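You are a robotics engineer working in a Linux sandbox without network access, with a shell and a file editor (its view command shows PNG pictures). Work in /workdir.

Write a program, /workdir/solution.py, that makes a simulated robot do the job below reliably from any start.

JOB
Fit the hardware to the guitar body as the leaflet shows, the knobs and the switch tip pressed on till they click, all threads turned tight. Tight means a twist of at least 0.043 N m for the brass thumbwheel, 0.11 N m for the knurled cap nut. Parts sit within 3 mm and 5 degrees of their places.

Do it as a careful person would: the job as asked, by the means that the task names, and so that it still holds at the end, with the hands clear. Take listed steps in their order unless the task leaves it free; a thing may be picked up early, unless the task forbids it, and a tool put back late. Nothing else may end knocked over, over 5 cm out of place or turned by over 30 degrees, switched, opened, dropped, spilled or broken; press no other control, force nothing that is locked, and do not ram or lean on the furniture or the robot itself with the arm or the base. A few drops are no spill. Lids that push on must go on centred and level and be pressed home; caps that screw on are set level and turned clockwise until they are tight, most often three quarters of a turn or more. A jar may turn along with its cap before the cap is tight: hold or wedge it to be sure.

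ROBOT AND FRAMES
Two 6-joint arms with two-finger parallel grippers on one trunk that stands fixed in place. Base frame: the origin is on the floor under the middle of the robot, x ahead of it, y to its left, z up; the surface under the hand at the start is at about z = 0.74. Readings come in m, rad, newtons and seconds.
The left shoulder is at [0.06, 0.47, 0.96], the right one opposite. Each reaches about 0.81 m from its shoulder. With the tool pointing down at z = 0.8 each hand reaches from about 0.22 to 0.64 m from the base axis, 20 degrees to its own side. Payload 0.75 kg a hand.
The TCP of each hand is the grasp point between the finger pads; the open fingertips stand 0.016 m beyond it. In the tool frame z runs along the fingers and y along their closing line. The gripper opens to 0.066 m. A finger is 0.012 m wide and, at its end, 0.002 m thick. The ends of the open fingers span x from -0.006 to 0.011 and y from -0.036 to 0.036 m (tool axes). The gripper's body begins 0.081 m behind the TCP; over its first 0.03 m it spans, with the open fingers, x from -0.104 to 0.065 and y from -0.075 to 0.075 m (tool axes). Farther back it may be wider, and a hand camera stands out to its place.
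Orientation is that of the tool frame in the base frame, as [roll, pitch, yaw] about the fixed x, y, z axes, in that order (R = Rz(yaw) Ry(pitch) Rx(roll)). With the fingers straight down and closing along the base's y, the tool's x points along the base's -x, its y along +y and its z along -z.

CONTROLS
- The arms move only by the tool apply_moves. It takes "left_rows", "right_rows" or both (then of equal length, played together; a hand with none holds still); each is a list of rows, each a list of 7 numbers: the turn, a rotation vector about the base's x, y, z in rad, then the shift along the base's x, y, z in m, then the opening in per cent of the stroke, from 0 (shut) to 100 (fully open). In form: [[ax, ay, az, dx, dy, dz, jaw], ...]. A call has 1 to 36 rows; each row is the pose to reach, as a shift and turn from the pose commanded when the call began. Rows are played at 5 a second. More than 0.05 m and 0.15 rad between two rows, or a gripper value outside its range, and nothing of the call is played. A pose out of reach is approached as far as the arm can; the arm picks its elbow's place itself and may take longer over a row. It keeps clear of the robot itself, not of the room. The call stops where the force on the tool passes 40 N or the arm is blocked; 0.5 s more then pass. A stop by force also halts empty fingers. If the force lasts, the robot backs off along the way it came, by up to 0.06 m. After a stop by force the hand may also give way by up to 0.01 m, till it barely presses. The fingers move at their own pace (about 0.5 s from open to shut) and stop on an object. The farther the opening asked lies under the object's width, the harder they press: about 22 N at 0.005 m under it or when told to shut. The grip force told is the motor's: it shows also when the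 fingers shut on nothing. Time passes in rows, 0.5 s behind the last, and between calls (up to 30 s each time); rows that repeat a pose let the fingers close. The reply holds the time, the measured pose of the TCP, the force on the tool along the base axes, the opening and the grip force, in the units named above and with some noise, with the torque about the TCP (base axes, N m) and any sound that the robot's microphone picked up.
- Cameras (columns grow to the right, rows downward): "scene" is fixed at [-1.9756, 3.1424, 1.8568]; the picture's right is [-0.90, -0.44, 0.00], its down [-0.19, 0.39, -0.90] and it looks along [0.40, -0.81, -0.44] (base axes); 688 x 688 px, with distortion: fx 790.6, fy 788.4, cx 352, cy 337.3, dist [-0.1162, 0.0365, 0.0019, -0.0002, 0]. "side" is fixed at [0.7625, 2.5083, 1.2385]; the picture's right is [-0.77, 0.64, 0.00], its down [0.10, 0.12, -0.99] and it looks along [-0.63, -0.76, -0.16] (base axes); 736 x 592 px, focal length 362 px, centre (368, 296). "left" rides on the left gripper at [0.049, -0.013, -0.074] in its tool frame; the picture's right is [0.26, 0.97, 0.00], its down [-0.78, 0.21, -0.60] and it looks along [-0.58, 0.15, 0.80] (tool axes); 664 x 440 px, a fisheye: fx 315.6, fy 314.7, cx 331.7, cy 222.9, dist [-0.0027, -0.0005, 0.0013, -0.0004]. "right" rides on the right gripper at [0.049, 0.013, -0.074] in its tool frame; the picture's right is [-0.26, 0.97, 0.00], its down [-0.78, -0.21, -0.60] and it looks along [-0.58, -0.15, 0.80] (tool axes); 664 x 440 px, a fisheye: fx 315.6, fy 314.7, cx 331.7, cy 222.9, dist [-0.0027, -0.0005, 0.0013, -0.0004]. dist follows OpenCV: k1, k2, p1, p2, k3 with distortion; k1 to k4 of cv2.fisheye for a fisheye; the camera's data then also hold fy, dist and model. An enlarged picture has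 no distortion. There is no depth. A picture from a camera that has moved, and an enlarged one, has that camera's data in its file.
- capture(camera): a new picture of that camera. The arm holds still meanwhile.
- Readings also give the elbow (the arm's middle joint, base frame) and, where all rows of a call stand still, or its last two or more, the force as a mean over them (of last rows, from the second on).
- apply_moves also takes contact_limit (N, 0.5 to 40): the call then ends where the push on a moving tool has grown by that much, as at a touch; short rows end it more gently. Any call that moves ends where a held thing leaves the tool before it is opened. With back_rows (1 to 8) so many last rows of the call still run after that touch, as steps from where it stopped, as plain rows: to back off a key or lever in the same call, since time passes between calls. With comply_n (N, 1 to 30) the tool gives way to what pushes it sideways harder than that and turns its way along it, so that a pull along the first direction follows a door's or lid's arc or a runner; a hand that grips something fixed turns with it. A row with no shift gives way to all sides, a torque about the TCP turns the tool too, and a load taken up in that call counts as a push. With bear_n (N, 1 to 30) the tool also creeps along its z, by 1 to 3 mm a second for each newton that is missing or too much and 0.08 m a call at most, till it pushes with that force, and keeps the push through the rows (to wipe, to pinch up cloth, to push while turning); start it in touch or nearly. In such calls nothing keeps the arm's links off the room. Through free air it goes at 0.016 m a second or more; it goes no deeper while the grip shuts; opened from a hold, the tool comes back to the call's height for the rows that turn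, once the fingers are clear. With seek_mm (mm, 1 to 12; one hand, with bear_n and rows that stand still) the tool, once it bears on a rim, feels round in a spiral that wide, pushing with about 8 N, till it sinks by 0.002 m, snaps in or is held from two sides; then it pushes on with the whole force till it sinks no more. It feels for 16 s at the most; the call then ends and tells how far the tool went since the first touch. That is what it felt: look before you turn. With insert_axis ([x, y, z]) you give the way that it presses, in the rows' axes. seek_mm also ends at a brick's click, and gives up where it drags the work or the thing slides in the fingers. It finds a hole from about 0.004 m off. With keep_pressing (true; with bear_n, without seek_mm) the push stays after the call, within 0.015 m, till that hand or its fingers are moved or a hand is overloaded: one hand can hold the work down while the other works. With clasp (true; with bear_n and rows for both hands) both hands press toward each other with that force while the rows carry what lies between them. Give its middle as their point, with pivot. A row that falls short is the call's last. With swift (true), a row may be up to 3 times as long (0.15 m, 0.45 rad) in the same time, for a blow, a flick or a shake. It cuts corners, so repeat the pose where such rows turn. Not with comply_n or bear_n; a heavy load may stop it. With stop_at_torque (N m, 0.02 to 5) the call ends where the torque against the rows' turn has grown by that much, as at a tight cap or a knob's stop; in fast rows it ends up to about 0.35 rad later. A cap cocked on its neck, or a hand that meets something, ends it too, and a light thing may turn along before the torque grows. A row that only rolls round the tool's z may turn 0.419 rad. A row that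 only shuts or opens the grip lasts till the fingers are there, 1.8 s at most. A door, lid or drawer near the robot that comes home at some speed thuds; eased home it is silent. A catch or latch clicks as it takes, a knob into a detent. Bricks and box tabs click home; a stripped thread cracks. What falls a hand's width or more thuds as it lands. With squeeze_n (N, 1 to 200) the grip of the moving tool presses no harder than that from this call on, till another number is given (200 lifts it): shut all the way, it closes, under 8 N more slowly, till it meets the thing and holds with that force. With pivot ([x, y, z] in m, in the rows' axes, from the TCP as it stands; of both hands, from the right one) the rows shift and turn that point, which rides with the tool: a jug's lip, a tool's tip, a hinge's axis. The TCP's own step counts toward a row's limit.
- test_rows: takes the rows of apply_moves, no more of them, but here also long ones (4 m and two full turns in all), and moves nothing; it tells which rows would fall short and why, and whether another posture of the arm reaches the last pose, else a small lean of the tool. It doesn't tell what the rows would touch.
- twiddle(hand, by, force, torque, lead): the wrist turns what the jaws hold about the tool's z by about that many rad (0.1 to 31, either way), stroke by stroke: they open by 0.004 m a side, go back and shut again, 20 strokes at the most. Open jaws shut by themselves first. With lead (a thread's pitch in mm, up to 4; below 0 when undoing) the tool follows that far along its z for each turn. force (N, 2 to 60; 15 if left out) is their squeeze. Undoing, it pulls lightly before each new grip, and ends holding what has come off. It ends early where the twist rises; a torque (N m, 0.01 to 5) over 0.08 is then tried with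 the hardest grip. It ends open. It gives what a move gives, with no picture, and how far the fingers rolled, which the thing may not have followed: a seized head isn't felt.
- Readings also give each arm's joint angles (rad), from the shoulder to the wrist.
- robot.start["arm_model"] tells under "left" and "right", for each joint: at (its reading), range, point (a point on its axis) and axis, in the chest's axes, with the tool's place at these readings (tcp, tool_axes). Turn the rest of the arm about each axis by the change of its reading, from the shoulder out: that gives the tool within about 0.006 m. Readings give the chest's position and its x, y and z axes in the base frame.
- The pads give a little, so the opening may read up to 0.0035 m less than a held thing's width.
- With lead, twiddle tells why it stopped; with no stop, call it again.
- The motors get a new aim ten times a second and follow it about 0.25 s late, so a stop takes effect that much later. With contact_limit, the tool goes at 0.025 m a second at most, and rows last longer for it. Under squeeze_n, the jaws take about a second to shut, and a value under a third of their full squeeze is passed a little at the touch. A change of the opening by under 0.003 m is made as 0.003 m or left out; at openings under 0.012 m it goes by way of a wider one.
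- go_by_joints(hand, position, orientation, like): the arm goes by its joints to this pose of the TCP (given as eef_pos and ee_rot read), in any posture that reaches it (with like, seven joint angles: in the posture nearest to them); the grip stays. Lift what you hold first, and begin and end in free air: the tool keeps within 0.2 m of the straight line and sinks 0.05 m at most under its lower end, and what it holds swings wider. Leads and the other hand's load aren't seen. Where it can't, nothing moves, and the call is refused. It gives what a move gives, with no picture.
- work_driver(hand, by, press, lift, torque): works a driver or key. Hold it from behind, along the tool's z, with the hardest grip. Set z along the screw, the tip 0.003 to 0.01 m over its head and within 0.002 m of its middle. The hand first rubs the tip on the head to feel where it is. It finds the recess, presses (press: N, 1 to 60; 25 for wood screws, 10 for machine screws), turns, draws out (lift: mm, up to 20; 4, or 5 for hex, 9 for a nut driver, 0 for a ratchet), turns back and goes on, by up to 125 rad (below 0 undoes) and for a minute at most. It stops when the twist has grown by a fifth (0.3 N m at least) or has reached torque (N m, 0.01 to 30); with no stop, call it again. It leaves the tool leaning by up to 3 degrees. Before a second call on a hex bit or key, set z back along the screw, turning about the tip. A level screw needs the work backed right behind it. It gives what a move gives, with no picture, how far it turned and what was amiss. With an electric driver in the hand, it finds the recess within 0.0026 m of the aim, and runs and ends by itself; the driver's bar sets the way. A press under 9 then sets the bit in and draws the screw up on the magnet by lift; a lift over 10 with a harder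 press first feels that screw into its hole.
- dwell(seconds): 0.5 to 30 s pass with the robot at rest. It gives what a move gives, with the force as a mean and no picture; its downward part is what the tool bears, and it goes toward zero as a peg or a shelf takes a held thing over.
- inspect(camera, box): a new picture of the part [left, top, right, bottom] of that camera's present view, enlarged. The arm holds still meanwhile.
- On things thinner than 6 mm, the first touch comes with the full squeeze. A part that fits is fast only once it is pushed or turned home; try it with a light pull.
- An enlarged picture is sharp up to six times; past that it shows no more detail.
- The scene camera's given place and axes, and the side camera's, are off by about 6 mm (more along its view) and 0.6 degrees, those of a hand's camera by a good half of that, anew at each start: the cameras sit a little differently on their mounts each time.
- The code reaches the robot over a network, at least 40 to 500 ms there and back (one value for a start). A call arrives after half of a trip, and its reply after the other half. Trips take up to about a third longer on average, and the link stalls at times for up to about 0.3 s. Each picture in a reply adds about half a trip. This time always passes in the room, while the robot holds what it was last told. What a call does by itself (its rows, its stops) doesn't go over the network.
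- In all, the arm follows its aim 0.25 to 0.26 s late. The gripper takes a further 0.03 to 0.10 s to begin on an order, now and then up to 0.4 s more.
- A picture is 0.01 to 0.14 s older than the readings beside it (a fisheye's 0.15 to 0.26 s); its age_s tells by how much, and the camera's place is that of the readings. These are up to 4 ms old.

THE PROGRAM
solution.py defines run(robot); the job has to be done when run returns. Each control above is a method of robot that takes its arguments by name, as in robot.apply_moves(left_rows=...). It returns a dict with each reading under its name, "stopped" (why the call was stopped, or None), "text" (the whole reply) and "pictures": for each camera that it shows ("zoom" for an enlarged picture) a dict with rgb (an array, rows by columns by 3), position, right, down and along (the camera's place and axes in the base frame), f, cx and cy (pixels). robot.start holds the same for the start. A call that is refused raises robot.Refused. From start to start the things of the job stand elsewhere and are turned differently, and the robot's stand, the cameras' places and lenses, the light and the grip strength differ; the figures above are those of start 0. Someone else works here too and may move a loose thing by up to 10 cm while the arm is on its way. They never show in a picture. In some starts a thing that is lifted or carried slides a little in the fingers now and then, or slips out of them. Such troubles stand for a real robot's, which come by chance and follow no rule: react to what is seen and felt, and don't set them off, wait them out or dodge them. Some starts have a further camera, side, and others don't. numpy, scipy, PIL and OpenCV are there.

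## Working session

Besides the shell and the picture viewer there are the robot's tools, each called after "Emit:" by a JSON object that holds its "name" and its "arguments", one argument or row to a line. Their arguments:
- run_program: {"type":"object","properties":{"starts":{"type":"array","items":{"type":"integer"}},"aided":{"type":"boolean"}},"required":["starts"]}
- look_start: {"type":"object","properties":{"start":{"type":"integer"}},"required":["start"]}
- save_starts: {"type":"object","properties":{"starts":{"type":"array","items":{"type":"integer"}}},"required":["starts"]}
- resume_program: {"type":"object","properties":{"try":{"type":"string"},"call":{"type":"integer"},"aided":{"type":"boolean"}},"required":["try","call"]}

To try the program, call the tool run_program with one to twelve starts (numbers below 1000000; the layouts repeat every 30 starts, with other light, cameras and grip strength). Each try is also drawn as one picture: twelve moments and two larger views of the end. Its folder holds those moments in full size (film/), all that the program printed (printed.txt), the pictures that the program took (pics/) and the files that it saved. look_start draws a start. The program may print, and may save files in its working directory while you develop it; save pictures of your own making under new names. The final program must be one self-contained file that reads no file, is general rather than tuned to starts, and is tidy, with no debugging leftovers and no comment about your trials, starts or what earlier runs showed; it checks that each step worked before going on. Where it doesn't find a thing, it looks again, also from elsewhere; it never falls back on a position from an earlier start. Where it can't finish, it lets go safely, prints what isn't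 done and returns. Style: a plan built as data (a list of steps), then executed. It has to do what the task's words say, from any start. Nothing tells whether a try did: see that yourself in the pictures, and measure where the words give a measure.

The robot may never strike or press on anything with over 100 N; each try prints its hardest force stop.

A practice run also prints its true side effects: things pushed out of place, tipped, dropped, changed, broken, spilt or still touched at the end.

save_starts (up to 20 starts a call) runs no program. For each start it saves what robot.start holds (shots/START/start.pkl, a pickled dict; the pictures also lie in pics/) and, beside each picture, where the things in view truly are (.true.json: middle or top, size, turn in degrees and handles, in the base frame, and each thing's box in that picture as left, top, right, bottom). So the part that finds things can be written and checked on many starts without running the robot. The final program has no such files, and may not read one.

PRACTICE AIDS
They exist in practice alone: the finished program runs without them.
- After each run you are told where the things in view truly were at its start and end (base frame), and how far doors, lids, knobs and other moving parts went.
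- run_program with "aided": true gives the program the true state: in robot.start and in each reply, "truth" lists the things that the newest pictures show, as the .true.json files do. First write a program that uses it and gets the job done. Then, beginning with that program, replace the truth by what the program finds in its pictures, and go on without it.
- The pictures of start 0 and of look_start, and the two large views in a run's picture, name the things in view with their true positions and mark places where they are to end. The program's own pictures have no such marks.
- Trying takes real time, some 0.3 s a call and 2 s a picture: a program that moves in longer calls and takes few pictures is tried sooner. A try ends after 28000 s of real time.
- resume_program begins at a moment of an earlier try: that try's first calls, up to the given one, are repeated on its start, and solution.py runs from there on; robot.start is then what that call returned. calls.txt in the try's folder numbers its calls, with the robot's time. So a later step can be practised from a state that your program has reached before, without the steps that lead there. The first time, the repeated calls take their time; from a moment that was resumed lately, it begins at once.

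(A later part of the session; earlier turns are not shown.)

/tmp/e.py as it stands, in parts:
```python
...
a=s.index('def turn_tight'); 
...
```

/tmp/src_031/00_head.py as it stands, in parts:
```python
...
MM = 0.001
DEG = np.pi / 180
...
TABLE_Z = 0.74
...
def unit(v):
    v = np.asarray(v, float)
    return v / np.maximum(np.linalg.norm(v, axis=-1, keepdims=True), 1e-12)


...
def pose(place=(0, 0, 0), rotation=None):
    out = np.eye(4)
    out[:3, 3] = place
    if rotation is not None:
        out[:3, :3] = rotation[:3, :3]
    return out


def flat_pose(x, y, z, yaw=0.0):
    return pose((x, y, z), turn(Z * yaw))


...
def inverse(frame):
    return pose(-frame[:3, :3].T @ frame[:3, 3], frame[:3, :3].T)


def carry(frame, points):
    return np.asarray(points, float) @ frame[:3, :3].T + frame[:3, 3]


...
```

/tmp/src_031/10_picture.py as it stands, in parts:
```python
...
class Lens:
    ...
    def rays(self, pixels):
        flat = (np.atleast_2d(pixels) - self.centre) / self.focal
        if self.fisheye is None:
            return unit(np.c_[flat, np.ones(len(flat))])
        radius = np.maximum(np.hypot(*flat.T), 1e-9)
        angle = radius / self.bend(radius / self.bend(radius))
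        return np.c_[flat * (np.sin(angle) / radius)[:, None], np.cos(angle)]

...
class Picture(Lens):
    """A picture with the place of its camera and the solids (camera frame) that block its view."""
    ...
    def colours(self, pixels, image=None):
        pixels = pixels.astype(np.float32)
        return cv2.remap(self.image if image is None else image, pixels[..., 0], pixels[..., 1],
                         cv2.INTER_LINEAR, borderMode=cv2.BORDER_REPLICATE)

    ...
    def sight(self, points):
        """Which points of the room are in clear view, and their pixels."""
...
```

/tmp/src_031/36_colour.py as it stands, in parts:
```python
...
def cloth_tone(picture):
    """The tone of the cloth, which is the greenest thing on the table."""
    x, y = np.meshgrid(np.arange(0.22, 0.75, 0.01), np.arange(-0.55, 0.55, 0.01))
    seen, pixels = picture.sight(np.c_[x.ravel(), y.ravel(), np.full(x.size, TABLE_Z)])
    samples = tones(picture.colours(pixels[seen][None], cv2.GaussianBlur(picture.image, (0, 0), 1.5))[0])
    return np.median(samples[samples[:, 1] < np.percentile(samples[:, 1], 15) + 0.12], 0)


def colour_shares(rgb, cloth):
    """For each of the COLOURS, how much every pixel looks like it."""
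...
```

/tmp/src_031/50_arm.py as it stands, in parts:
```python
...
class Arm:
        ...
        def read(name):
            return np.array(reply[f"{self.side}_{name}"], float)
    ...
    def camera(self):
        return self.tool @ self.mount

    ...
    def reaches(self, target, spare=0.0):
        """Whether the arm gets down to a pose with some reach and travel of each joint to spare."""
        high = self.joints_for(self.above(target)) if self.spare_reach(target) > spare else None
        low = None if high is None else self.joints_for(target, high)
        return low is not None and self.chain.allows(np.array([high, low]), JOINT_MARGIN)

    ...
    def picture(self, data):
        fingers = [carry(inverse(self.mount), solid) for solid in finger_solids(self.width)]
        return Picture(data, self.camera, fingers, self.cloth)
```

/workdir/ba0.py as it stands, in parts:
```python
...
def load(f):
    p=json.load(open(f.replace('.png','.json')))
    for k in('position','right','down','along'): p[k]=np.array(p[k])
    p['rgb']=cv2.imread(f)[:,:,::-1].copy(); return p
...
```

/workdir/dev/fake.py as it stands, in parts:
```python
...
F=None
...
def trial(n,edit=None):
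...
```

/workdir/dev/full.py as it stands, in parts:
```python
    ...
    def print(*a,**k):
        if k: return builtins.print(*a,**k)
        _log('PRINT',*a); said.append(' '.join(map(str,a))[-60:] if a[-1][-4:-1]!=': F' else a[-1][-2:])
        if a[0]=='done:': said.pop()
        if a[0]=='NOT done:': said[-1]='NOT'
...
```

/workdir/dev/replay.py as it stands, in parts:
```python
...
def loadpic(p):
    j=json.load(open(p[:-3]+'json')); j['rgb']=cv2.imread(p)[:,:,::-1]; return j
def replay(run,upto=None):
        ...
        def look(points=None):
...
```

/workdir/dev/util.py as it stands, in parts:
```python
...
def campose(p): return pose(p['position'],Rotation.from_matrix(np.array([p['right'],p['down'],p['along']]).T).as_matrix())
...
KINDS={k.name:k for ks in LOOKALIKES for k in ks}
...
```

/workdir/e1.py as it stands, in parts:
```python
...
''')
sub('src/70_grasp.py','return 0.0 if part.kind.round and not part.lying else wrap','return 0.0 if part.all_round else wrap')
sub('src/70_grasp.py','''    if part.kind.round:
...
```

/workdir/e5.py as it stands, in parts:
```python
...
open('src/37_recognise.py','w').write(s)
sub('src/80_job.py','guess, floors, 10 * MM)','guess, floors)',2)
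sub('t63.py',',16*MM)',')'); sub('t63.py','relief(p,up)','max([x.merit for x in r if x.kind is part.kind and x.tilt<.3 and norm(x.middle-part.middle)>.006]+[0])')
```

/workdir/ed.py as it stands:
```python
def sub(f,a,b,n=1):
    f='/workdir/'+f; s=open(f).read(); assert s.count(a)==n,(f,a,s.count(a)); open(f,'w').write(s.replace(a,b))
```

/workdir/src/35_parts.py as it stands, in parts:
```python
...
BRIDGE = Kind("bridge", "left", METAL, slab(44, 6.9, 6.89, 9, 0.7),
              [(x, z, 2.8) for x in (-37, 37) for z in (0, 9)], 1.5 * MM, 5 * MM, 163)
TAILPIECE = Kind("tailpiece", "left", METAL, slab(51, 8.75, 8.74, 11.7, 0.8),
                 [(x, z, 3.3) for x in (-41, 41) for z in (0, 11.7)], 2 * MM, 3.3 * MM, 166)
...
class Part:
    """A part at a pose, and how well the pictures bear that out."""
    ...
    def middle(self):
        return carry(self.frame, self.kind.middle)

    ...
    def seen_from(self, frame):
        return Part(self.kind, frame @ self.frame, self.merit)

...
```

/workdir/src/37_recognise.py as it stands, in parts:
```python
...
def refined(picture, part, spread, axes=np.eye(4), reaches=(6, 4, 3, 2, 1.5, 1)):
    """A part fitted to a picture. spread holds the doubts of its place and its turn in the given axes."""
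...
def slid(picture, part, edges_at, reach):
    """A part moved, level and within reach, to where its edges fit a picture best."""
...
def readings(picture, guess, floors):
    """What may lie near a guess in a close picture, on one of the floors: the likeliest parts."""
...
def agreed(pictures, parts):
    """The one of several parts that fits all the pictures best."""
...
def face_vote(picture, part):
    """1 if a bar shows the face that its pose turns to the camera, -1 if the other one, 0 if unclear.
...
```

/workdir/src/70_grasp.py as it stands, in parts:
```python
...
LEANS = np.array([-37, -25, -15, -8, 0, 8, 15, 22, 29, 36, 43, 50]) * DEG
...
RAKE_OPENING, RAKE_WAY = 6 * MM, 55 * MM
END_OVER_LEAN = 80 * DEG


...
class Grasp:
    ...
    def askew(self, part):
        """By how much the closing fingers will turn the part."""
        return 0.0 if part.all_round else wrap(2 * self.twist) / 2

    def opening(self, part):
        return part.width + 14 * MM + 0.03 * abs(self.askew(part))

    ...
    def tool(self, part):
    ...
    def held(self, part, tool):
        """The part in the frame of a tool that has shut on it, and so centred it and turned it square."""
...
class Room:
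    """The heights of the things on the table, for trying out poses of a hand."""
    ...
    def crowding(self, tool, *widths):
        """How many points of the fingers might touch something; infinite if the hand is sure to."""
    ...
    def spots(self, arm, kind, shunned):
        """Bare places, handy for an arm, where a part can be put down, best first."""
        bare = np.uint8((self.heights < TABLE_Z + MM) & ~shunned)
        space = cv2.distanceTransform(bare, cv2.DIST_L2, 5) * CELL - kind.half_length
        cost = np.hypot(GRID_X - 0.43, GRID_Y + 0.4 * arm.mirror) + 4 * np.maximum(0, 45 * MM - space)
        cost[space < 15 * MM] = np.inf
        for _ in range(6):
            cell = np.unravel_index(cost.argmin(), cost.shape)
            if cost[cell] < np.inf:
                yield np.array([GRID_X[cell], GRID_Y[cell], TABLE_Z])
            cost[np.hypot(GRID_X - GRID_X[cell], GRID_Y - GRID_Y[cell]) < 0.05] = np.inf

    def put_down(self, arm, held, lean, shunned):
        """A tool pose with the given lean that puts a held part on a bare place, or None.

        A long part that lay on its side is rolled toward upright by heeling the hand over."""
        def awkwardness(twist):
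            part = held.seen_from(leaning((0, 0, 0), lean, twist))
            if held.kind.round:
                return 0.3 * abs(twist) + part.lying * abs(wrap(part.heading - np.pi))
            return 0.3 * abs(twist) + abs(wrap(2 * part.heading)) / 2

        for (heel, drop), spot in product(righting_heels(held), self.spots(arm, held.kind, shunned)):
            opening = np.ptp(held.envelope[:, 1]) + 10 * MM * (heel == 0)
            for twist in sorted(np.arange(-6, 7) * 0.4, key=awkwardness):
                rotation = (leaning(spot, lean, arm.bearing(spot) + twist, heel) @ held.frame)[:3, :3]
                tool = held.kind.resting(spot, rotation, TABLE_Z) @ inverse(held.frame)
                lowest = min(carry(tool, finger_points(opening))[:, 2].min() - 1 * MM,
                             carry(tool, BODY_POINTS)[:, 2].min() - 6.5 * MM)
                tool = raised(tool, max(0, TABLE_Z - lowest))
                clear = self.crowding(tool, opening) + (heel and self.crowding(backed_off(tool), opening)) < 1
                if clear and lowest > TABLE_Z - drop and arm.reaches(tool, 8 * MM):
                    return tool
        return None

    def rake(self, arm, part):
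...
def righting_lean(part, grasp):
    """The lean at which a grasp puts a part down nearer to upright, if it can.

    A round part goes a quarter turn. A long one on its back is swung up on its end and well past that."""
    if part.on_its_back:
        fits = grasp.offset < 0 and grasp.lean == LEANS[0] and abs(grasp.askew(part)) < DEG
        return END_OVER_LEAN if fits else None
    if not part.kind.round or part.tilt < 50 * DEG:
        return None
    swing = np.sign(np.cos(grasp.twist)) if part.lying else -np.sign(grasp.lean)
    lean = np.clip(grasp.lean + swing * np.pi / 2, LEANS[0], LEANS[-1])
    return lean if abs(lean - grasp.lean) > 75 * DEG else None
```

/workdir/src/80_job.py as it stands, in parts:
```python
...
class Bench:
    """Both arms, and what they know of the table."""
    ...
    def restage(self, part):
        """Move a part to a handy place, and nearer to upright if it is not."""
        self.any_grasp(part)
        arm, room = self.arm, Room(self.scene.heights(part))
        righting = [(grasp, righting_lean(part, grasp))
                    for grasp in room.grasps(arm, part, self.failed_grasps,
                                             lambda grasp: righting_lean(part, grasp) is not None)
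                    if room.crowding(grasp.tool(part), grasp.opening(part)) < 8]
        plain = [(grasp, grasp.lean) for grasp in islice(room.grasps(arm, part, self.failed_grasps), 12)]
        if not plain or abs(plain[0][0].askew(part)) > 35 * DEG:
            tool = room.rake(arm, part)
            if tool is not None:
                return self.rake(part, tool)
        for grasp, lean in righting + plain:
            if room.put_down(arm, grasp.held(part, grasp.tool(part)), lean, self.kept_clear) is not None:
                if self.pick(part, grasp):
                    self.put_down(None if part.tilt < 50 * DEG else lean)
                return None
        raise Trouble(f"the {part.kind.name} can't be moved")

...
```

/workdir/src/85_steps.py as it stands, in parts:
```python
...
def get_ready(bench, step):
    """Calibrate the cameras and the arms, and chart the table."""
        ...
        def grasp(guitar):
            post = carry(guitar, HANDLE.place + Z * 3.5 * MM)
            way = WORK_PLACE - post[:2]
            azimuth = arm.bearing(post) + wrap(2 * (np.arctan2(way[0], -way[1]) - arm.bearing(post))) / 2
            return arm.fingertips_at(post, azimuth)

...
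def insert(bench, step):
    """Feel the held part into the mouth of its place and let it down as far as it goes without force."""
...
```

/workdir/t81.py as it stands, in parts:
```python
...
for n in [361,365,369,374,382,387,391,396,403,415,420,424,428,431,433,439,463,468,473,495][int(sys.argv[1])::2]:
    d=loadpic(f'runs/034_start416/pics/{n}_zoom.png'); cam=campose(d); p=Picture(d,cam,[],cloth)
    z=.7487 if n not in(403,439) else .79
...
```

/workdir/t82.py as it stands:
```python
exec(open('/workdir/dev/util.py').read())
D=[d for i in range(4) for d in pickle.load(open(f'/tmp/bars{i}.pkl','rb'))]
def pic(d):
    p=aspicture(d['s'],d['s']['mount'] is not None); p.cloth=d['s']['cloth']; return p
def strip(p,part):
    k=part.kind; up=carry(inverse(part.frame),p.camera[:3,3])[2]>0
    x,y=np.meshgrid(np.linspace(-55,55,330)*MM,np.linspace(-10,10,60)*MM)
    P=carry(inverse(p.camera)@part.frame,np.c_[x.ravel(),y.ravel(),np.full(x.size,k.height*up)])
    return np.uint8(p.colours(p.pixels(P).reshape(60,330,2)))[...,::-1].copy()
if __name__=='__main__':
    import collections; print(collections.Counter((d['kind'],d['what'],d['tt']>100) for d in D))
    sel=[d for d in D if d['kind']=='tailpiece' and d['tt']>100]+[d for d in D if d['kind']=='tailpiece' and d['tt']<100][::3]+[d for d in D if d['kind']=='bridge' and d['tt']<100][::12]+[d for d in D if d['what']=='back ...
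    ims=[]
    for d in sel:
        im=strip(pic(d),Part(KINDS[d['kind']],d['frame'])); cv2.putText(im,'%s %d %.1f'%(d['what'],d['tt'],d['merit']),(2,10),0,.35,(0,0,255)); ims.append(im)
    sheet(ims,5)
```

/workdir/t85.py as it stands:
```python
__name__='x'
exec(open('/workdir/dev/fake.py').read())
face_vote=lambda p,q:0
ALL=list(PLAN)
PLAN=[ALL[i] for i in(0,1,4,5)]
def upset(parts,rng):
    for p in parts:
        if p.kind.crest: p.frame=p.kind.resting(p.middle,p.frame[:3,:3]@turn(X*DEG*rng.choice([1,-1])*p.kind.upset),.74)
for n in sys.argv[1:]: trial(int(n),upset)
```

```bash
cd /workdir; cat > t86.py <<'E'
exec(open('/workdir/t85.py').read().split('for n in sys.argv')[0])
import builtins
t00=time.time()
_r=Bench.restage
def restage(b,p):
    builtins.print('%.0f restage'%(time.time()-t00),p.kind.name,p.middle*1000,'tilt %.0f head %.0f'%(np.degrees(p.tilt),np.degrees(p.heading)),F.events[-2:],flush=True); _r(b,p)
Bench.restage=restage
_p=Room.put_down
def pd(r,a,h,lean,s):
    t=time.time(); o=_p(r,a,h,lean,s); builtins.print('   put_down',a.side,'lean %.0f'%np.degrees(lean),None if o is None else o[:3,3]*1000,'%.1fs'%(time.time()-t),flush=True); return o
Room.put_down=pd
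for n in sys.argv[1:]: trial(int(n),upset)
E
(OMP_NUM_THREADS=1 timeout 45 python3 t86.py 2 > /tmp/o2 2>&1 & OMP_NUM_THREADS=1 timeout 45 python3 t86.py 5 > /tmp/o5 2>&1; wait); head -30 /tmp/o2; echo; head -30 /tmp/o5
```

```text
1 restage knob [ 617.  -252.   748.2] tilt 0 head 0 []
   put_down right lean 8 [ 375.296 -399.711  759.607] 0.1s
   put_down right lean 8 [ 375.296 -399.711  759.607] 0.1s
4 restage bridge [609.    378.    749.085] tilt 163 head -22 ['put knob 374,-400']
   put_down left lean 0 [503.    470.001 761.5  ] 0.1s
   put_down left lean 0 [503.    470.001 761.5  ] 0.1s
8 restage bridge [500.  470.  749.5] tilt 180 head 0 ['put knob 374,-400', 'put bridge 500,470 drop 4 tilt 180']
   put_down left lean 0 [503.    470.001 761.5  ] 0.1s
   put_down left lean 0 [503.    470.001 761.5  ] 0.1s
13 restage bridge [500.  470.  749.5] tilt 180 head 0 ['put bridge 500,470 drop 4 tilt 180', 'put bridge 500,470 drop 4 tilt 180']
   put_down left lean 0 [503.    470.001 761.5  ] 0.1s
   put_down left lean 0 [503.    470.001 761.5  ] 0.1s
17 restage bridge [500.  470.  749.5] tilt 180 head 0 ['put bridge 500,470 drop 4 tilt 180', 'put bridge 500,470 drop 4 tilt 180']
   put_down left lean 0 [503.    470.001 761.5  ] 0.1s
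   put_down left lean 0 [503.    470.001 761.5  ] 0.1s
20 restage bridge [500.  470.  749.5] tilt 180 head 0 ['put bridge 500,470 drop 4 tilt 180', 'put bridge 500,470 drop 4 tilt 180']
   put_down left lean 0 [503.    470.001 761.5  ] 0.1s
   put_down left lean 0 [503.    470.001 761.5  ] 0.1s
25 restage bridge [500.  470.  749.5] tilt 180 head 0 ['put bridge 500,470 drop 4 tilt 180', 'put bridge 500,470 drop 4 tilt 180']
   put_down left lean 0 [503.    470.001 761.5  ] 0.1s
   put_down left lean 0 [503.    470.001 761.5  ] 0.1s
31 restage bridge [500.  470.  749.5] tilt 180 head 0 ['put bridge 500,470 drop 4 tilt 180', 'put bridge 500,470 drop 4 tilt 180']
   put_down left lean 0 [503.    470.001 761.5  ] 0.1s
   put_down left lean 0 [503.    470.001 761.5  ] 0.1s
38 restage bridge [500.  470.  749.5] tilt 180 head 0 ['put bridge 500,470 drop 4 tilt 180', 'put bridge 500,470 drop 4 tilt 180']
   put_down left lean 0 [503.    470.001 761.5  ] 0.1s
   put_down left lean 0 [503.    470.001 761.5  ] 0.1s

2 restage cap nut [359.  -97.  746.4] tilt 0 head 0 []
   put_down right lean 0 [ 394.92  -391.313  757.   ] 0.1s
   put_down right lean 0 [ 394.92  -391.313  757.   ] 0.1s
4 restage black pickup [333.   80.  752.5] tilt 0 head 64 ['put cap nut 392,-392']
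   put_down left lean 0 [447.    474.032 769.5  ] 0.1s
   put_down left lean 0 [447.    474.032 769.5  ] 0.1s
7 restage bridge [453.    379.    749.085] tilt 163 head 177 ['put cap nut 392,-392', 'put black pickup 444,474']
   put_down left lean 0 [432.888 365.189 761.5  ] 0.1s
   put_down left lean 0 [432.888 365.189 761.5  ] 0.1s
12 restage bridge [430.  366.  749.5] tilt 180 head 164 ['put black pickup 444,474', 'put bridge 430,366 drop 4 tilt 180']
   put_down left lean 0 [432.888 365.189 761.5  ] 0.1s
   put_down left lean 0 [432.888 365.189 761.5  ] 0.1s
16 restage bridge [430.  366.  749.5] tilt 180 head 164 ['put bridge 430,366 drop 4 tilt 180', 'put bridge 430,366 drop 4 tilt 180']
   put_down left lean 0 [432.888 365.189 761.5  ] 0.1s
   put_down left lean 0 [432.888 365.189 761.5  ] 0.1s
20 restage bridge [430.  366.  749.5] tilt 180 head 164 ['put bridge 430,366 drop 4 tilt 180', 'put bridge 430,366 drop 4 tilt 180']
   put_down left lean 0 [432.888 365.189 761.5  ] 0.1s
   put_down left lean 0 [432.888 365.189 761.5  ] 0.1s
25 restage bridge [430.  366.  749.5] tilt 180 head 164 ['put bridge 430,366 drop 4 tilt 180', 'put bridge 430,366 drop 4 tilt 180']
   put_down left lean 0 [432.888 365.189 761.5  ] 0.1s
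   put_down left lean 0 [432.888 365.189 761.5  ] 0.1s
29 restage bridge [430.  366.  749.5] tilt 180 head 164 ['put bridge 430,366 drop 4 tilt 180', 'put bridge 430,366 drop 4 tilt 180']
   put_down left lean 0 [432.888 365.189 761.5  ] 0.1s
   put_down left lean 0 [432.888 365.189 761.5  ] 0.1s
33 restage bridge [430.  366.  749.5] tilt 180 head 164 ['put bridge 430,366 drop 4 tilt 180', 'put bridge 430,366 drop 4 tilt 180']
   put_down left lean 0 [432.888 365.189 761.5  ] 0.1s
   put_down left lean 0 [432.888 365.189 761.5  ] 0.1s
37 restage bridge [430.  366.  749.5] tilt 180 head 164 ['put bridge 430,366 drop 4 tilt 180', 'put bridge 430,366 drop 4 tilt 180']
   put_down left lean 0 [432.888 365.189 761.5  ] 0.1s
   put_down left lean 0 [432.888 365.189 761.5  ] 0.1s
```

```bash
cd /workdir; cat > /tmp/edit2.py <<'E'
import sys; sys.path.insert(0,'/workdir')
from ed import sub
sub('src/70_grasp.py','END_OVER_LEAN = 80 * DEG\n','END_OVER = 113 * DEG     # the swing that takes a long part from its back to well past upright on its end\n')
sub('src/70_grasp.py','''        fits = grasp.offset < 0 and grasp.lean == LEANS[0] and abs(grasp.askew(part)) < DEG
        return END_OVER_LEAN if fits else None
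''','''        fits = grasp.offset < 0 and grasp.lean < -20 * DEG and abs(grasp.askew(part)) < 20 * DEG
        return grasp.lean + END_OVER if fits else None
''')
sub('src/70_grasp.py','''[:, 2].min() - 6.5 * MM)''','''[:, 2].min() - (12 if lean > LEANS[-1] else 6.5) * MM)''')
E
python3 /tmp/edit2.py; cat > t87.py <<'E'
exec(open('/workdir/t85.py').read().split('for n in sys.argv')[0])
import builtins
_r=Bench.restage; cnt=[0]
class Stop(BaseException): pass
def restage(b,p):
    if p.kind.crest:
        cnt[0]+=1
        if cnt[0]>6: raise Stop()
    _r(b,p)
Bench.restage=restage
TRIES=1
for n in sys.argv[1:]:
    cnt[0]=0
    try: trial(int(n),upset)
    except Stop: print=builtins.print; print(n,'STUCK',F.events[-3:],flush=True)
E
(OMP_NUM_THREADS=1 timeout 120 python3 t87.py 2 4 26 6 8 10 & OMP_NUM_THREADS=1 timeout 120 python3 t87.py 5 7 9 11 13 15; wait)
```

```text
5 t288 n170 cpu21 yaw-40 put cap nut 392,-392; put black pickup 444,474; over 67 q[ 0.9  0.9  1.9 -1.3  1.6  2.8] body 11; put bridge 411,341 drop 9; over 65 q[ 0.9  0.9  1.9 -1.3  1.6  2.8] body 11; put tailpiece 409,332 || []
2 STUCK ['put bridge 500,470 drop 4 tilt 180', 'put bridge 500,470 drop 4 tilt 180', 'put bridge 500,470 drop 4 tilt 180']
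7 t334 n197 cpu23 yaw-32 put cream pickup 466,448; put black pickup 512,340; over 67 q[ 0.9  0.8  1.8 -0.9  1.6  2.7] body 20; put bridge 370,325; put tailpiece 372,352 tilt 180; over 67 q[ 0.9  0.9  1.8 -1.   1.8  2.8] body 11; put tailpiece 360,318 || []
4 t274 n161 cpu14 yaw-32 put black pickup 416,348; over 67 q[ 0.5  1.1  1.4 -1.5  1.6  2.4] body 11; put bridge 569,410 drop 9; over 67 q[-0.   0.8  2.5 -0.  -1.7 -0. ] body 11; put tailpiece 454,488 || []
9 t239 n141 cpu10 yaw-32 over 67 q[ 0.8  0.9  2.  -1.3  1.6  2.8] body 11; put bridge 414,374 drop 9; over 67 q[ 0.8  0.9  2.  -1.3  1.6  2.8] body 11; put tailpiece 411,369 || []
26 t269 n157 cpu12 yaw-32 rake bridge; over 67 q[ 0.5  0.8  2.5  0.8 -1.6  0.1] body 11; put bridge 431,445 drop 9; over 67 q[ 0.5  0.8  2.4  0.8 -1.6  0.1] body 11; put tailpiece 443,408 || []
11 t306 n181 cpu23 yaw-32 put cap nut 428,-402; put bridge 402,342 drop 4 tilt 180; over 67 q[-0.1  0.7  2.5 -0.  -1.3 -0. ] body 19; put bridge 489,498; over 67 q[ 0.2  0.8  2.5 -0.  -1.7 -0. ] body 11; put tailpiece 444,406 || []
6 t281 n166 cpu20 yaw-32 put bridge 382,312 drop 4 tilt 180; over 67 q[-0.2  0.7  2.4 -1.5 -1.3  0.1] body 20; put bridge 372,341; over 67 q[ 0.8  0.8  2.  -1.3  1.6  2.8] body 11; put tailpiece 407,373 || []
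13 t308 n180 cpu18 yaw-32 put cap nut 408,-406; put bridge 430,430 tilt 180; over 67 q[ 0.9  0.8  2.1 -1.2  1.6  3. ] body 11; put bridge 365,397 drop 9; over 67 q[ 0.6  0.8  2.1 -1.3  1.6  2.9] body 11; put tailpiece 390,444 || []
8 t312 n182 cpu16 yaw-32 put knob 386,-408; over 67 q[ 0.9  0.9  1.7 -1.   1.8  2.7] body 11; put bridge 387,324 drop 9; put tailpiece 390,350 tilt 180; over 67 q[ 0.9  0.9  1.9 -1.   1.8  2.8] body 11; put tailpiece 354,356 || []
15 t235 n138 cpu10 yaw-32 over 65 q[-0.1  0.8  2.4 -0.  -1.6 -0. ] body 11; put bridge 505,496 drop 10; over 67 q[ 0.5  1.1  1.3 -1.2  1.9  2.4] body 11; put tailpiece 500,402 || []
10 t273 n161 cpu17 yaw-32 put cream pickup 392,408; over 67 q[ 0.6  1.1  1.2 -1.1  1.7  2.4] body 20; put bridge 523,381; over 67 q[ 0.5  0.6  2.3  0.7 -1.2 -0.1] body 28; put tailpiece 492,378 || []
```

```bash
cd /workdir; cat > /tmp/edit3.py <<'E'
import sys; sys.path.insert(0,'/workdir')
from ed import sub
sub('src/70_grasp.py','''                if clear and lowest > TABLE_Z - drop and arm.reaches(tool, 8 * MM):
                    return tool
        return None
''','''                if (clear and lowest > TABLE_Z - drop and arm.reaches(tool, 8 * MM)
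                        and not self.stranded(arm, held.seen_from(tool))):
                    return tool
        return None

    def righting_grasps(self, arm, part, failed=()):
        """The grasps with which an arm can put a part down nearer to upright, best first."""
        grasps = self.grasps(arm, part, failed, lambda grasp: righting_lean(part, grasp) is not None)
        return [grasp for grasp in grasps if self.crowding(grasp.tool(part), grasp.opening(part)) < 8]

    def stranded(self, arm, part):
        """Whether a part would lie on its back where an arm can't turn it over."""
        return part.on_its_back and not self.righting_grasps(arm, part)
''')
sub('src/80_job.py','''                    for grasp in room.grasps(arm, part, self.failed_grasps,
                                             lambda grasp: righting_lean(part, grasp) is not None)
                    if room.crowding(grasp.tool(part), grasp.opening(part)) < 8]
''','''                    for grasp in room.righting_grasps(arm, part, self.failed_grasps)]
''')
E
python3 /tmp/edit3.py; cat > t88.py <<'E'
exec(open('/workdir/dev/replay.py').read())
def measure(picture, part):
    kind = part.kind
    facing = unit(carry(inverse(part.frame), picture.camera[:3, 3]) - kind.middle)[2]
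    span = (kind.rings[-1][0] - 8) * MM
    x, y = np.meshgrid(np.linspace(-span, span, 90), np.linspace(-0.5, 0.5, 7) * kind.half_width)
    points = np.c_[x.ravel(), y.ravel(), np.full(x.size, kind.height * (facing > 0))]
    seen, pixels = picture.sight(carry(part.frame, points))
    b = np.log(picture.colours(pixels.reshape(*x.shape, 2)) + 30).mean(2)
    return abs(b - gaussian_filter1d(b, 2, mode="nearest")).mean(0).max()
runs=sorted(glob.glob('runs/034*'))+sorted(glob.glob('runs/030*'))+sorted(glob.glob('runs/029*'))
for run in runs:
    files=sorted(glob.glob(run+'/pics/*_zoom.png'),key=lambda f:int(os.path.basename(f).split('_')[0]))
    d=loadpic(sorted(glob.glob(run+'/pics/00[1-9]_left.png'))[0]); cloth=cloth_tone(Picture(d,campose(d)))
    res=[]
    for f in files:
        n=int(os.path.basename(f).split('_')[0])
        if n<220: continue
        j=json.load(open(f[:-3]+'json')); cam=campose(j)
        table=cam[1,3]>.2 and cam[2,3]<.9; seat=-.2<cam[1,3]<.05 and cam[2,3]<.95 and j['f']>450 and len(res)>0
        if not(table or seat): continue
        p=Picture(loadpic(f),cam,[],cloth)
        sh=colour_shares(p.image[::8,::8],cloth); m=(sh['chrome']+sh['cream']>.6)
        if not .035<m.mean()<.2: continue
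        z=.746 if table else .7925
        n_,lab,st,cen=cv2.connectedComponentsWithStats(np.uint8(m)); i=1+st[1:,4].argmax(); px=np.argwhere(lab==i)[:,::-1]*8.
        R=p.rays(px)@cam[:3,:3].T; P=cam[:3,3]+R*((z+.005-cam[2,3])/R[:,2:])
        (cx,cy),(w,h),a=cv2.minAreaRect(np.float32(P[:,:2]*1000)); 
        if w<h: w,h,a=h,w,a+90
        if not(70<w<125 and 12<h<26): continue
        g=Part(TAILPIECE,flat_pose(cx*MM,cy*MM,z-.00585,a*DEG))
        fits=[refined(p,slid(p,Part(TAILPIECE,g.frame@pose((s*MM,0,dz*MM))),TAILPIECE.edges,4*MM),(5*MM,4*DEG)) for s in(-7,0,7) for dz in(-6,4)]
        b=max(fits,key=lambda t:t.merit)
        if b.merit>.85: res.append('%d%s:%.3f'%(n,'ts'[int(seat)],measure(p,b)))
        if len(res)>=4: break
    print(run[5:],' '.join(res),flush=True)
E
(OMP_NUM_THREADS=1 timeout 130 python3 t87.py 2 0 12 14 16 18 20 & OMP_NUM_THREADS=1 timeout 130 python3 t88.py > /tmp/o88; wait); cat /tmp/o88
```

```text
2 STUCK ['put bridge 500,470 drop 4 tilt 180', 'put bridge 500,470 drop 4 tilt 180', 'put bridge 500,470 drop 4 tilt 180']
0 t274 n161 cpu22 yaw-40 put knob 374,-392; over 67 q[ 0.8  0.8  2.  -1.3  1.6  2.8] body 11; put bridge 406,381 drop 9; over 69 q[ 0.8  0.8  2.  -1.3  1.6  2.9] body 11; put tailpiece 394,375 || []
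12 t264 n156 cpu18 yaw-32 put cap nut 458,-432; over 67 q[ 0.2  0.7  2.6 -0.  -1.4 -0. ] body 20; put bridge 440,383; over 67 q[-0.2  0.8  2.4 -0.8 -1.6 -0.1] body 11; put tailpiece 440,397 || []
14 t288 n171 cpu20 yaw-32 put cap nut 430,-472; put knob 336,-390; over 67 q[ 0.8  0.9  2.  -1.3  1.6  2.8] body 11; put bridge 414,374 drop 9; over 69 q[ 0.8  0.9  2.  -1.3  1.6  2.8] body 11; put tailpiece 410,368 || []
034_start328 
034_start401 333t:0.108
034_start403 336t:0.198 360s:0.242
034_start404 344t:0.227 349t:0.093 353t:0.112 371t:0.256
034_start406 326t:0.093
034_start410 352t:0.327 381s:0.227
034_start416 
034_start417 372t:0.119 397s:0.200
034_start427 331t:0.186 348t:0.166 350t:0.175 373s:0.176
034_start428 
034_start429 310t:0.283 358s:0.214 367t:0.251
034_start435 477t:0.134 502s:0.200 786s:0.068
030_start322 
030_start323 395t:0.192
030_start324 
030_start325 332t:0.135
030_start326 353t:0.094 356t:0.104 445s:0.229
030_start327 
030_start328 314t:0.267
030_start329 
030_start600017 
030_start70023 286t:0.163
030_start80015 339t:0.163
030_start90015 
029_start306 282t:0.122 306s:0.260
029_start307 411t:0.177 427t:0.109 429t:0.095 456s:0.167
029_start308 
029_start310 304t:0.222
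029_start311 371t:0.141 428t:0.141
029_start312 301t:0.184
029_start313 322t:0.230
029_start314 321t:0.143 325t:0.141 329t:0.094 348t:0.145
029_start316 334t:0.112
029_start319 
```

```bash
cd /workdir; cat > t89.py <<'E'
exec(open('/workdir/t86.py').read().split('for n in sys.argv')[0])
class Stop(BaseException): pass
_q=Room.put_down; c=[0]
def pd2(r,a,h,lean,s):
    o=_q(r,a,h,lean,s)
    if lean>1 and o is None:
        builtins.print([np.round(x[:2]*1000) for x in r.spots(a,h.kind,s)])
        im=np.uint8(np.clip((r.heights-.74)*4000,0,255)); cv2.imwrite('/tmp/a.png',im); raise Stop()
    return o
Room.put_down=pd2
try: trial(2,upset)
except Stop: pass
E
OMP_NUM_THREADS=1 timeout 25 python3 t89.py 2>&1 | tail -20
```

```text
Traceback (most recent call last):
  File "/workdir/t89.py", line 1, in <module>
    exec(open('/workdir/t86.py').read().split('for n in sys.argv')[0])
    ~~~~^^^^^^^^^^^^^^^^^^^^^^^^^^^^^^^^^^^^^^^^^^^^^^^^^^^^^^^^^^^^^^
  File "<string>", line 1
    exec(open('/workdir/t85.py').read().split('
                                              ^
SyntaxError: unterminated string literal (detected at line 1)
```

```bash
cd /workdir; sed -i "1s/.*/exec(open('\/workdir\/t86.py').read().rsplit('for n in sys.argv',1)[0])/" t89.py; OMP_NUM_THREADS=1 timeout 25 python3 t89.py 2>&1 | tail -20
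```

```text
1 restage knob [ 617.  -252.   748.2] tilt 0 head 0 []
   put_down right lean 8 [ 375.296 -399.711  759.607] 0.1s
   put_down right lean 8 [ 375.296 -399.711  759.607] 0.1s
4 restage bridge [609.    378.    749.085] tilt 163 head -22 ['put knob 374,-400']
   put_down left lean 88 None 0.2s
[array([500., 470.]), array([532., 430.]), array([348., 316.]), array([410., 280.]), array([462., 504.]), array([312., 354.])]
```

```bash
cd /workdir; python3 - <<'E'
from ed import sub
sub('src/70_grasp.py','''        for _ in range(6):
            cell = np.unravel''','''        for _ in range(16):
            cell = np.unravel''')
E
(OMP_NUM_THREADS=1 timeout 150 python3 t87.py 2 16 18 20 22 24 28 & OMP_NUM_THREADS=1 timeout 150 python3 t87.py 17 19 21 23 25 27 29; wait)
```

```text
2 t265 n156 cpu19 yaw-32 put knob 374,-400; over 67 q[-0.3  0.8  2.5 -1.7 -1.5 -0.2] body 11; put bridge 293,337 drop 9; over 69 q[-0.1  0.8  2.4 -1.5 -1.5 -0. ] body 11; put tailpiece 328,300 || []
17 t269 n158 cpu20 yaw-32 put cream pickup 430,400; over 67 q[ 0.5  1.   1.5 -1.5  1.6  2.5] body 11; put bridge 546,398 drop 9; over 67 q[ 0.5  1.   1.5 -1.5  1.6  2.5] body 11; put tailpiece 550,397 || []
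16 t294 n173 cpu24 yaw-32 put knob 388,-442; put black pickup 370,434; over 67 q[ 0.4  1.1  1.4 -1.2  1.9  2.5] body 11; put bridge 491,467 drop 9; over 67 q[ 0.4  1.1  1.3 -1.2  1.9  2.5] body 11; put tailpiece 497,460 || []
19 t269 n159 cpu23 yaw-32 put knob 406,-412; over 67 q[ 0.7  0.8  2.1 -1.2  1.6  2.9] body 11; put bridge 374,428 drop 9; over 67 q[ 0.5  0.8  2.4  0.8 -1.6  0.1] body 11; put tailpiece 441,410 || []
18 t269 n158 cpu22 yaw-40 put cream pickup 422,404; over 67 q[ 0.5  0.8  2.5 -0.  -1.7 -0. ] body 11; put bridge 423,277 drop 9; over 67 q[-0.   0.8  2.3 -1.4 -1.5  0. ] body 11; put tailpiece 351,286 || []
21 t324 n191 cpu27 yaw-44 put knob 394,-400; put knob 398,-332; put black pickup 430,400; over 67 q[ 0.8  0.8  2.4  0.8 -1.5  0. ] body 11; put bridge 431,287 drop 9; over 67 q[ 0.8  0.8  2.4  0.8 -1.5  0. ] body 11; put tailpiece 422,282 || []
20 t295 n173 cpu17 yaw-32 put knob 426,-432; put black pickup 430,400; over 67 q[ 1.1  0.9  1.7 -1.   1.8  2.7] body 11; put tailpiece 350,271; over 67 q[ 0.7  0.8  2.2  0.7 -1.4 -0.1] body 11; put bridge 481,289 drop 9 || []
23 t295 n174 cpu20 yaw-32 put cap nut 430,-456; put switch tip 374,-434; over 67 q[ 0.8  0.8  2.1 -1.2  1.6  2.9] body 11; put bridge 375,403 drop 9; over 67 q[ 0.5  0.8  2.5  0.8 -1.6  0.1] body 11; put tailpiece 439,412 || []
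22 t265 n156 cpu18 yaw-32 put cap nut 406,-454; over 67 q[-0.1  0.9  2.   0.9  1.7 -2.9] body 11; put bridge 309,348 drop 9; over 67 q[ 0.4  0.8  2.5  0.8 -1.7  0.1] body 11; put tailpiece 416,483 || []
25 t274 n161 cpu20 yaw-32 put cap nut 406,-430; over 67 q[ 0.2  0.8  2.5 -0.  -1.7 -0. ] body 11; put tailpiece 444,406; over 67 q[ 0.4  0.8  2.5  0.8 -1.6  0.1] body 11; put bridge 427,488 drop 9 || []
24 t254 n151 cpu18 yaw-32 put cap nut 430,-472; over 67 q[ 0.5  0.8  2.5  0.8 -1.6  0.1] body 11; put bridge 437,436 drop 9; over 67 q[ 0.8  0.8  2.  -1.3  1.6  2.9] body 11; put tailpiece 398,382 || []
28 t268 n158 cpu19 yaw-32 put black pickup 442,354; over 67 q[ 0.5  1.1  1.4 -1.5  1.6  2.4] body 11; put bridge 568,427 drop 9; over 67 q[ 0.4  1.1  1.4 -1.5  1.6  2.4] body 11; put tailpiece 572,430 || []
27 t310 n183 cpu28 yaw-32 put cap nut 430,-478; over 67 q[ 0.9  0.8  2.1 -1.3  1.6  2.9] body 11; put tailpiece 375,375; put bridge 450,306 drop 4 tilt 180; over 67 q[ 0.4  0.8  2.4 -0.  -1.6 -0. ] body 11; put bridge 471,305 drop 9 || []
```

```bash
cd /workdir; cat > t90.py <<'E'
exec(open('/workdir/dev/replay.py').read())
b=replay('034_start416'); get_ready(b,None); a=b.arms['left']; a.width=.066
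def P(n):
    b.queue.insert(0,f'runs/034_start416/pics/{n}_zoom.png'); return a.look(1)
def show(t,p,pics): print(t,p.kind.name,p.middle*1000,'tilt %.0f head %.0f m %.2f'%(np.degrees(p.tilt),np.degrees(p.heading),p.merit),[face_vote(q,p) for q in pics],flush=True)
for ns,(x,y,h) in(((361,365,369),(.665,.309,None)),((382,387,391),(.665,.309,None)),((415,420,424),(.414,.400,None)),((428,),(.414,.4,None))):
    pics=[P(n) for n in ns]; p=pics[0]
    sh=colour_shares(p.image[::4,::4],p.cloth); m=(sh['chrome']+sh['cream']>.6)
    n_,lab,st,cen=cv2.connectedComponentsWithStats(np.uint8(m)); i=1+st[1:,4].argmax(); px=np.argwhere(lab==i)[:,::-1]*4.
    cam=p.camera; R=p.rays(px)@cam[:3,:3].T; Q=cam[:3,3]+R*((.749-cam[2,3])/R[:,2:])
    (cx,cy),(w,h),an=cv2.minAreaRect(np.float32(Q[:,:2]*1000))
    if w<h: an+=90
    g=Part(BRIDGE,flat_pose(cx*MM+.002,cy*MM-.002,.74,(an+2)*DEG))
    pool=readings(p,g,[.74])[:3]
    for q in pool: show(ns[0],q,pics)
    if len(pics)>1:
        for q in pics[1:]: pool+=readings(q,g,[.74])[:2]
        show('  agreed',agreed(pics,pool),pics)
E
cat > t91.py <<'E'
exec(open('/workdir/t82.py').read().split("if __name__")[0])
rng=np.random.default_rng(1)
sel=[d for d in D if d['what']=='table' and d['tt']>100]+[d for d in D if d['what']=='table' and d['kind']=='bridge' and 0<=d['tt']<3 and d['frame'][2,3]<.76][::5]
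for d in sel:
    p=pic(d); k=KINDS[d['kind']]; t=Part(k,d['frame']); fl=.74 if t.middle[2]<.77 else .782
    g=Part(k,flat_pose(*(t.middle[:2]+rng.normal(0,.002,2)),fl,t.heading+rng.normal(0,.03)))
    r=readings(p,g,[fl]); q=r[0]; back=[x.merit for x in r if x.tilt>2.5]
    print(d['run'],d['call'],d['tt'],q.kind.name,'tilt %.0f m %.2f vote %d best on back %.2f'%(np.degrees(q.tilt),q.merit,face_vote(p,q),max(back+[0])),flush=True)
E
(OMP_NUM_THREADS=1 timeout 150 python3 t90.py > /tmp/o90 2>&1 & OMP_NUM_THREADS=1 timeout 110 python3 t91.py; wait); cat /tmp/o90
```

```text
024_start35 682 166 tailpiece tilt 166 m 1.34 vote 1 best on back 1.34
024_start35 703 166 tailpiece tilt 166 m 1.28 vote 1 best on back 1.28
020_start10 234 0 bridge tilt 0 m 1.42 vote 1 best on back 1.02
020_start21 278 0 bridge tilt 0 m 1.27 vote 1 best on back 0.97
021_start18 246 0 bridge tilt 0 m 1.38 vote 1 best on back 0.89
023_start3 391 0 bridge tilt 0 m 1.43 vote 1 best on back 1.23
023_start3 457 0 bridge tilt 0 m 1.43 vote 1 best on back 1.16
023_start3 567 0 bridge tilt 0 m 1.43 vote 1 best on back 1.11
023_start3 677 0 bridge tilt 0 m 1.43 vote 1 best on back 0.78
023_start3 745 0 bridge tilt 0 m 1.45 vote 1 best on back 1.26
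024_start35 383 0 bridge tilt 0 m 1.38 vote 1 best on back 0.80
025_start18 266 0 bridge tilt 0 m 1.38 vote 1 best on back 1.04
020_start17 320 0 bridge tilt 2 m 1.07 vote 1 best on back 0.61
021_start14 270 0 bridge tilt 1 m 1.38 vote 1 best on back 0.97
021_start9 224 0 bridge tilt 0 m 1.40 vote 1 best on back 1.08
023_start6 466 0 bridge tilt 0 m 1.40 vote 1 best on back 1.03
023_start6 575 0 bridge tilt 0 m 1.37 vote 1 best on back 1.06
023_start6 640 0 bridge tilt 0 m 1.40 vote 1 best on back 0.97
023_start6 751 0 bridge tilt 0 m 1.37 vote 1 best on back 1.10
024_start36 214 0 bridge tilt 0 m 1.33 vote 1 best on back 0.82
025_start9 593 0 bridge tilt 0 m 1.37 vote 1 best on back 1.02
025_start9 837 0 bridge tilt 1 m 1.37 vote 1 best on back 0.72
361 bridge [668.483 313.006 748.348] tilt 161 head 162 m 1.23 [1, 0, 1]
361 bridge [670.502 312.484 747.688] tilt 163 head 163 m 0.66 [1, 0, 1]
361 bridge [676.731 312.696 741.177] tilt 2 head 163 m 0.48 [-1, 0, -1]
  agreed bridge [668.867 313.067 748.263] tilt 161 head 162 m 0.96 [1, 0, 1]
382 bridge [668.226 312.939 749.177] tilt 161 head 162 m 1.32 [1, 1, 1]
382 bridge [669.881 312.614 747.961] tilt 162 head 162 m 0.83 [1, 1, 1]
382 bridge [677.19  312.337 741.23 ] tilt 2 head 162 m 0.61 [-1, -1, -1]
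  agreed bridge [668.437 312.526 748.334] tilt 161 head 162 m 0.90 [1, 1, 1]
415 bridge [417.386 403.018 747.392] tilt 162 head 124 m 1.14 [1, 1, 1]
415 bridge [417.387 403.017 747.388] tilt 162 head 124 m 1.14 [1, 1, 1]
415 bridge [416.406 401.791 740.091] tilt 1 head 124 m 0.56 [-1, -1, -1]
  agreed bridge [417.398 403.233 748.402] tilt 163 head 124 m 1.16 [1, 1, 1]
428 bridge [417.332 403.134 747.926] tilt 163 head 124 m 1.14 [1]
428 bridge [416.724 402.447 747.204] tilt 1 head 124 m 0.77 [-1]
428 bridge [416.724 402.447 747.204] tilt 1 head 124 m 0.75 [-1]
```

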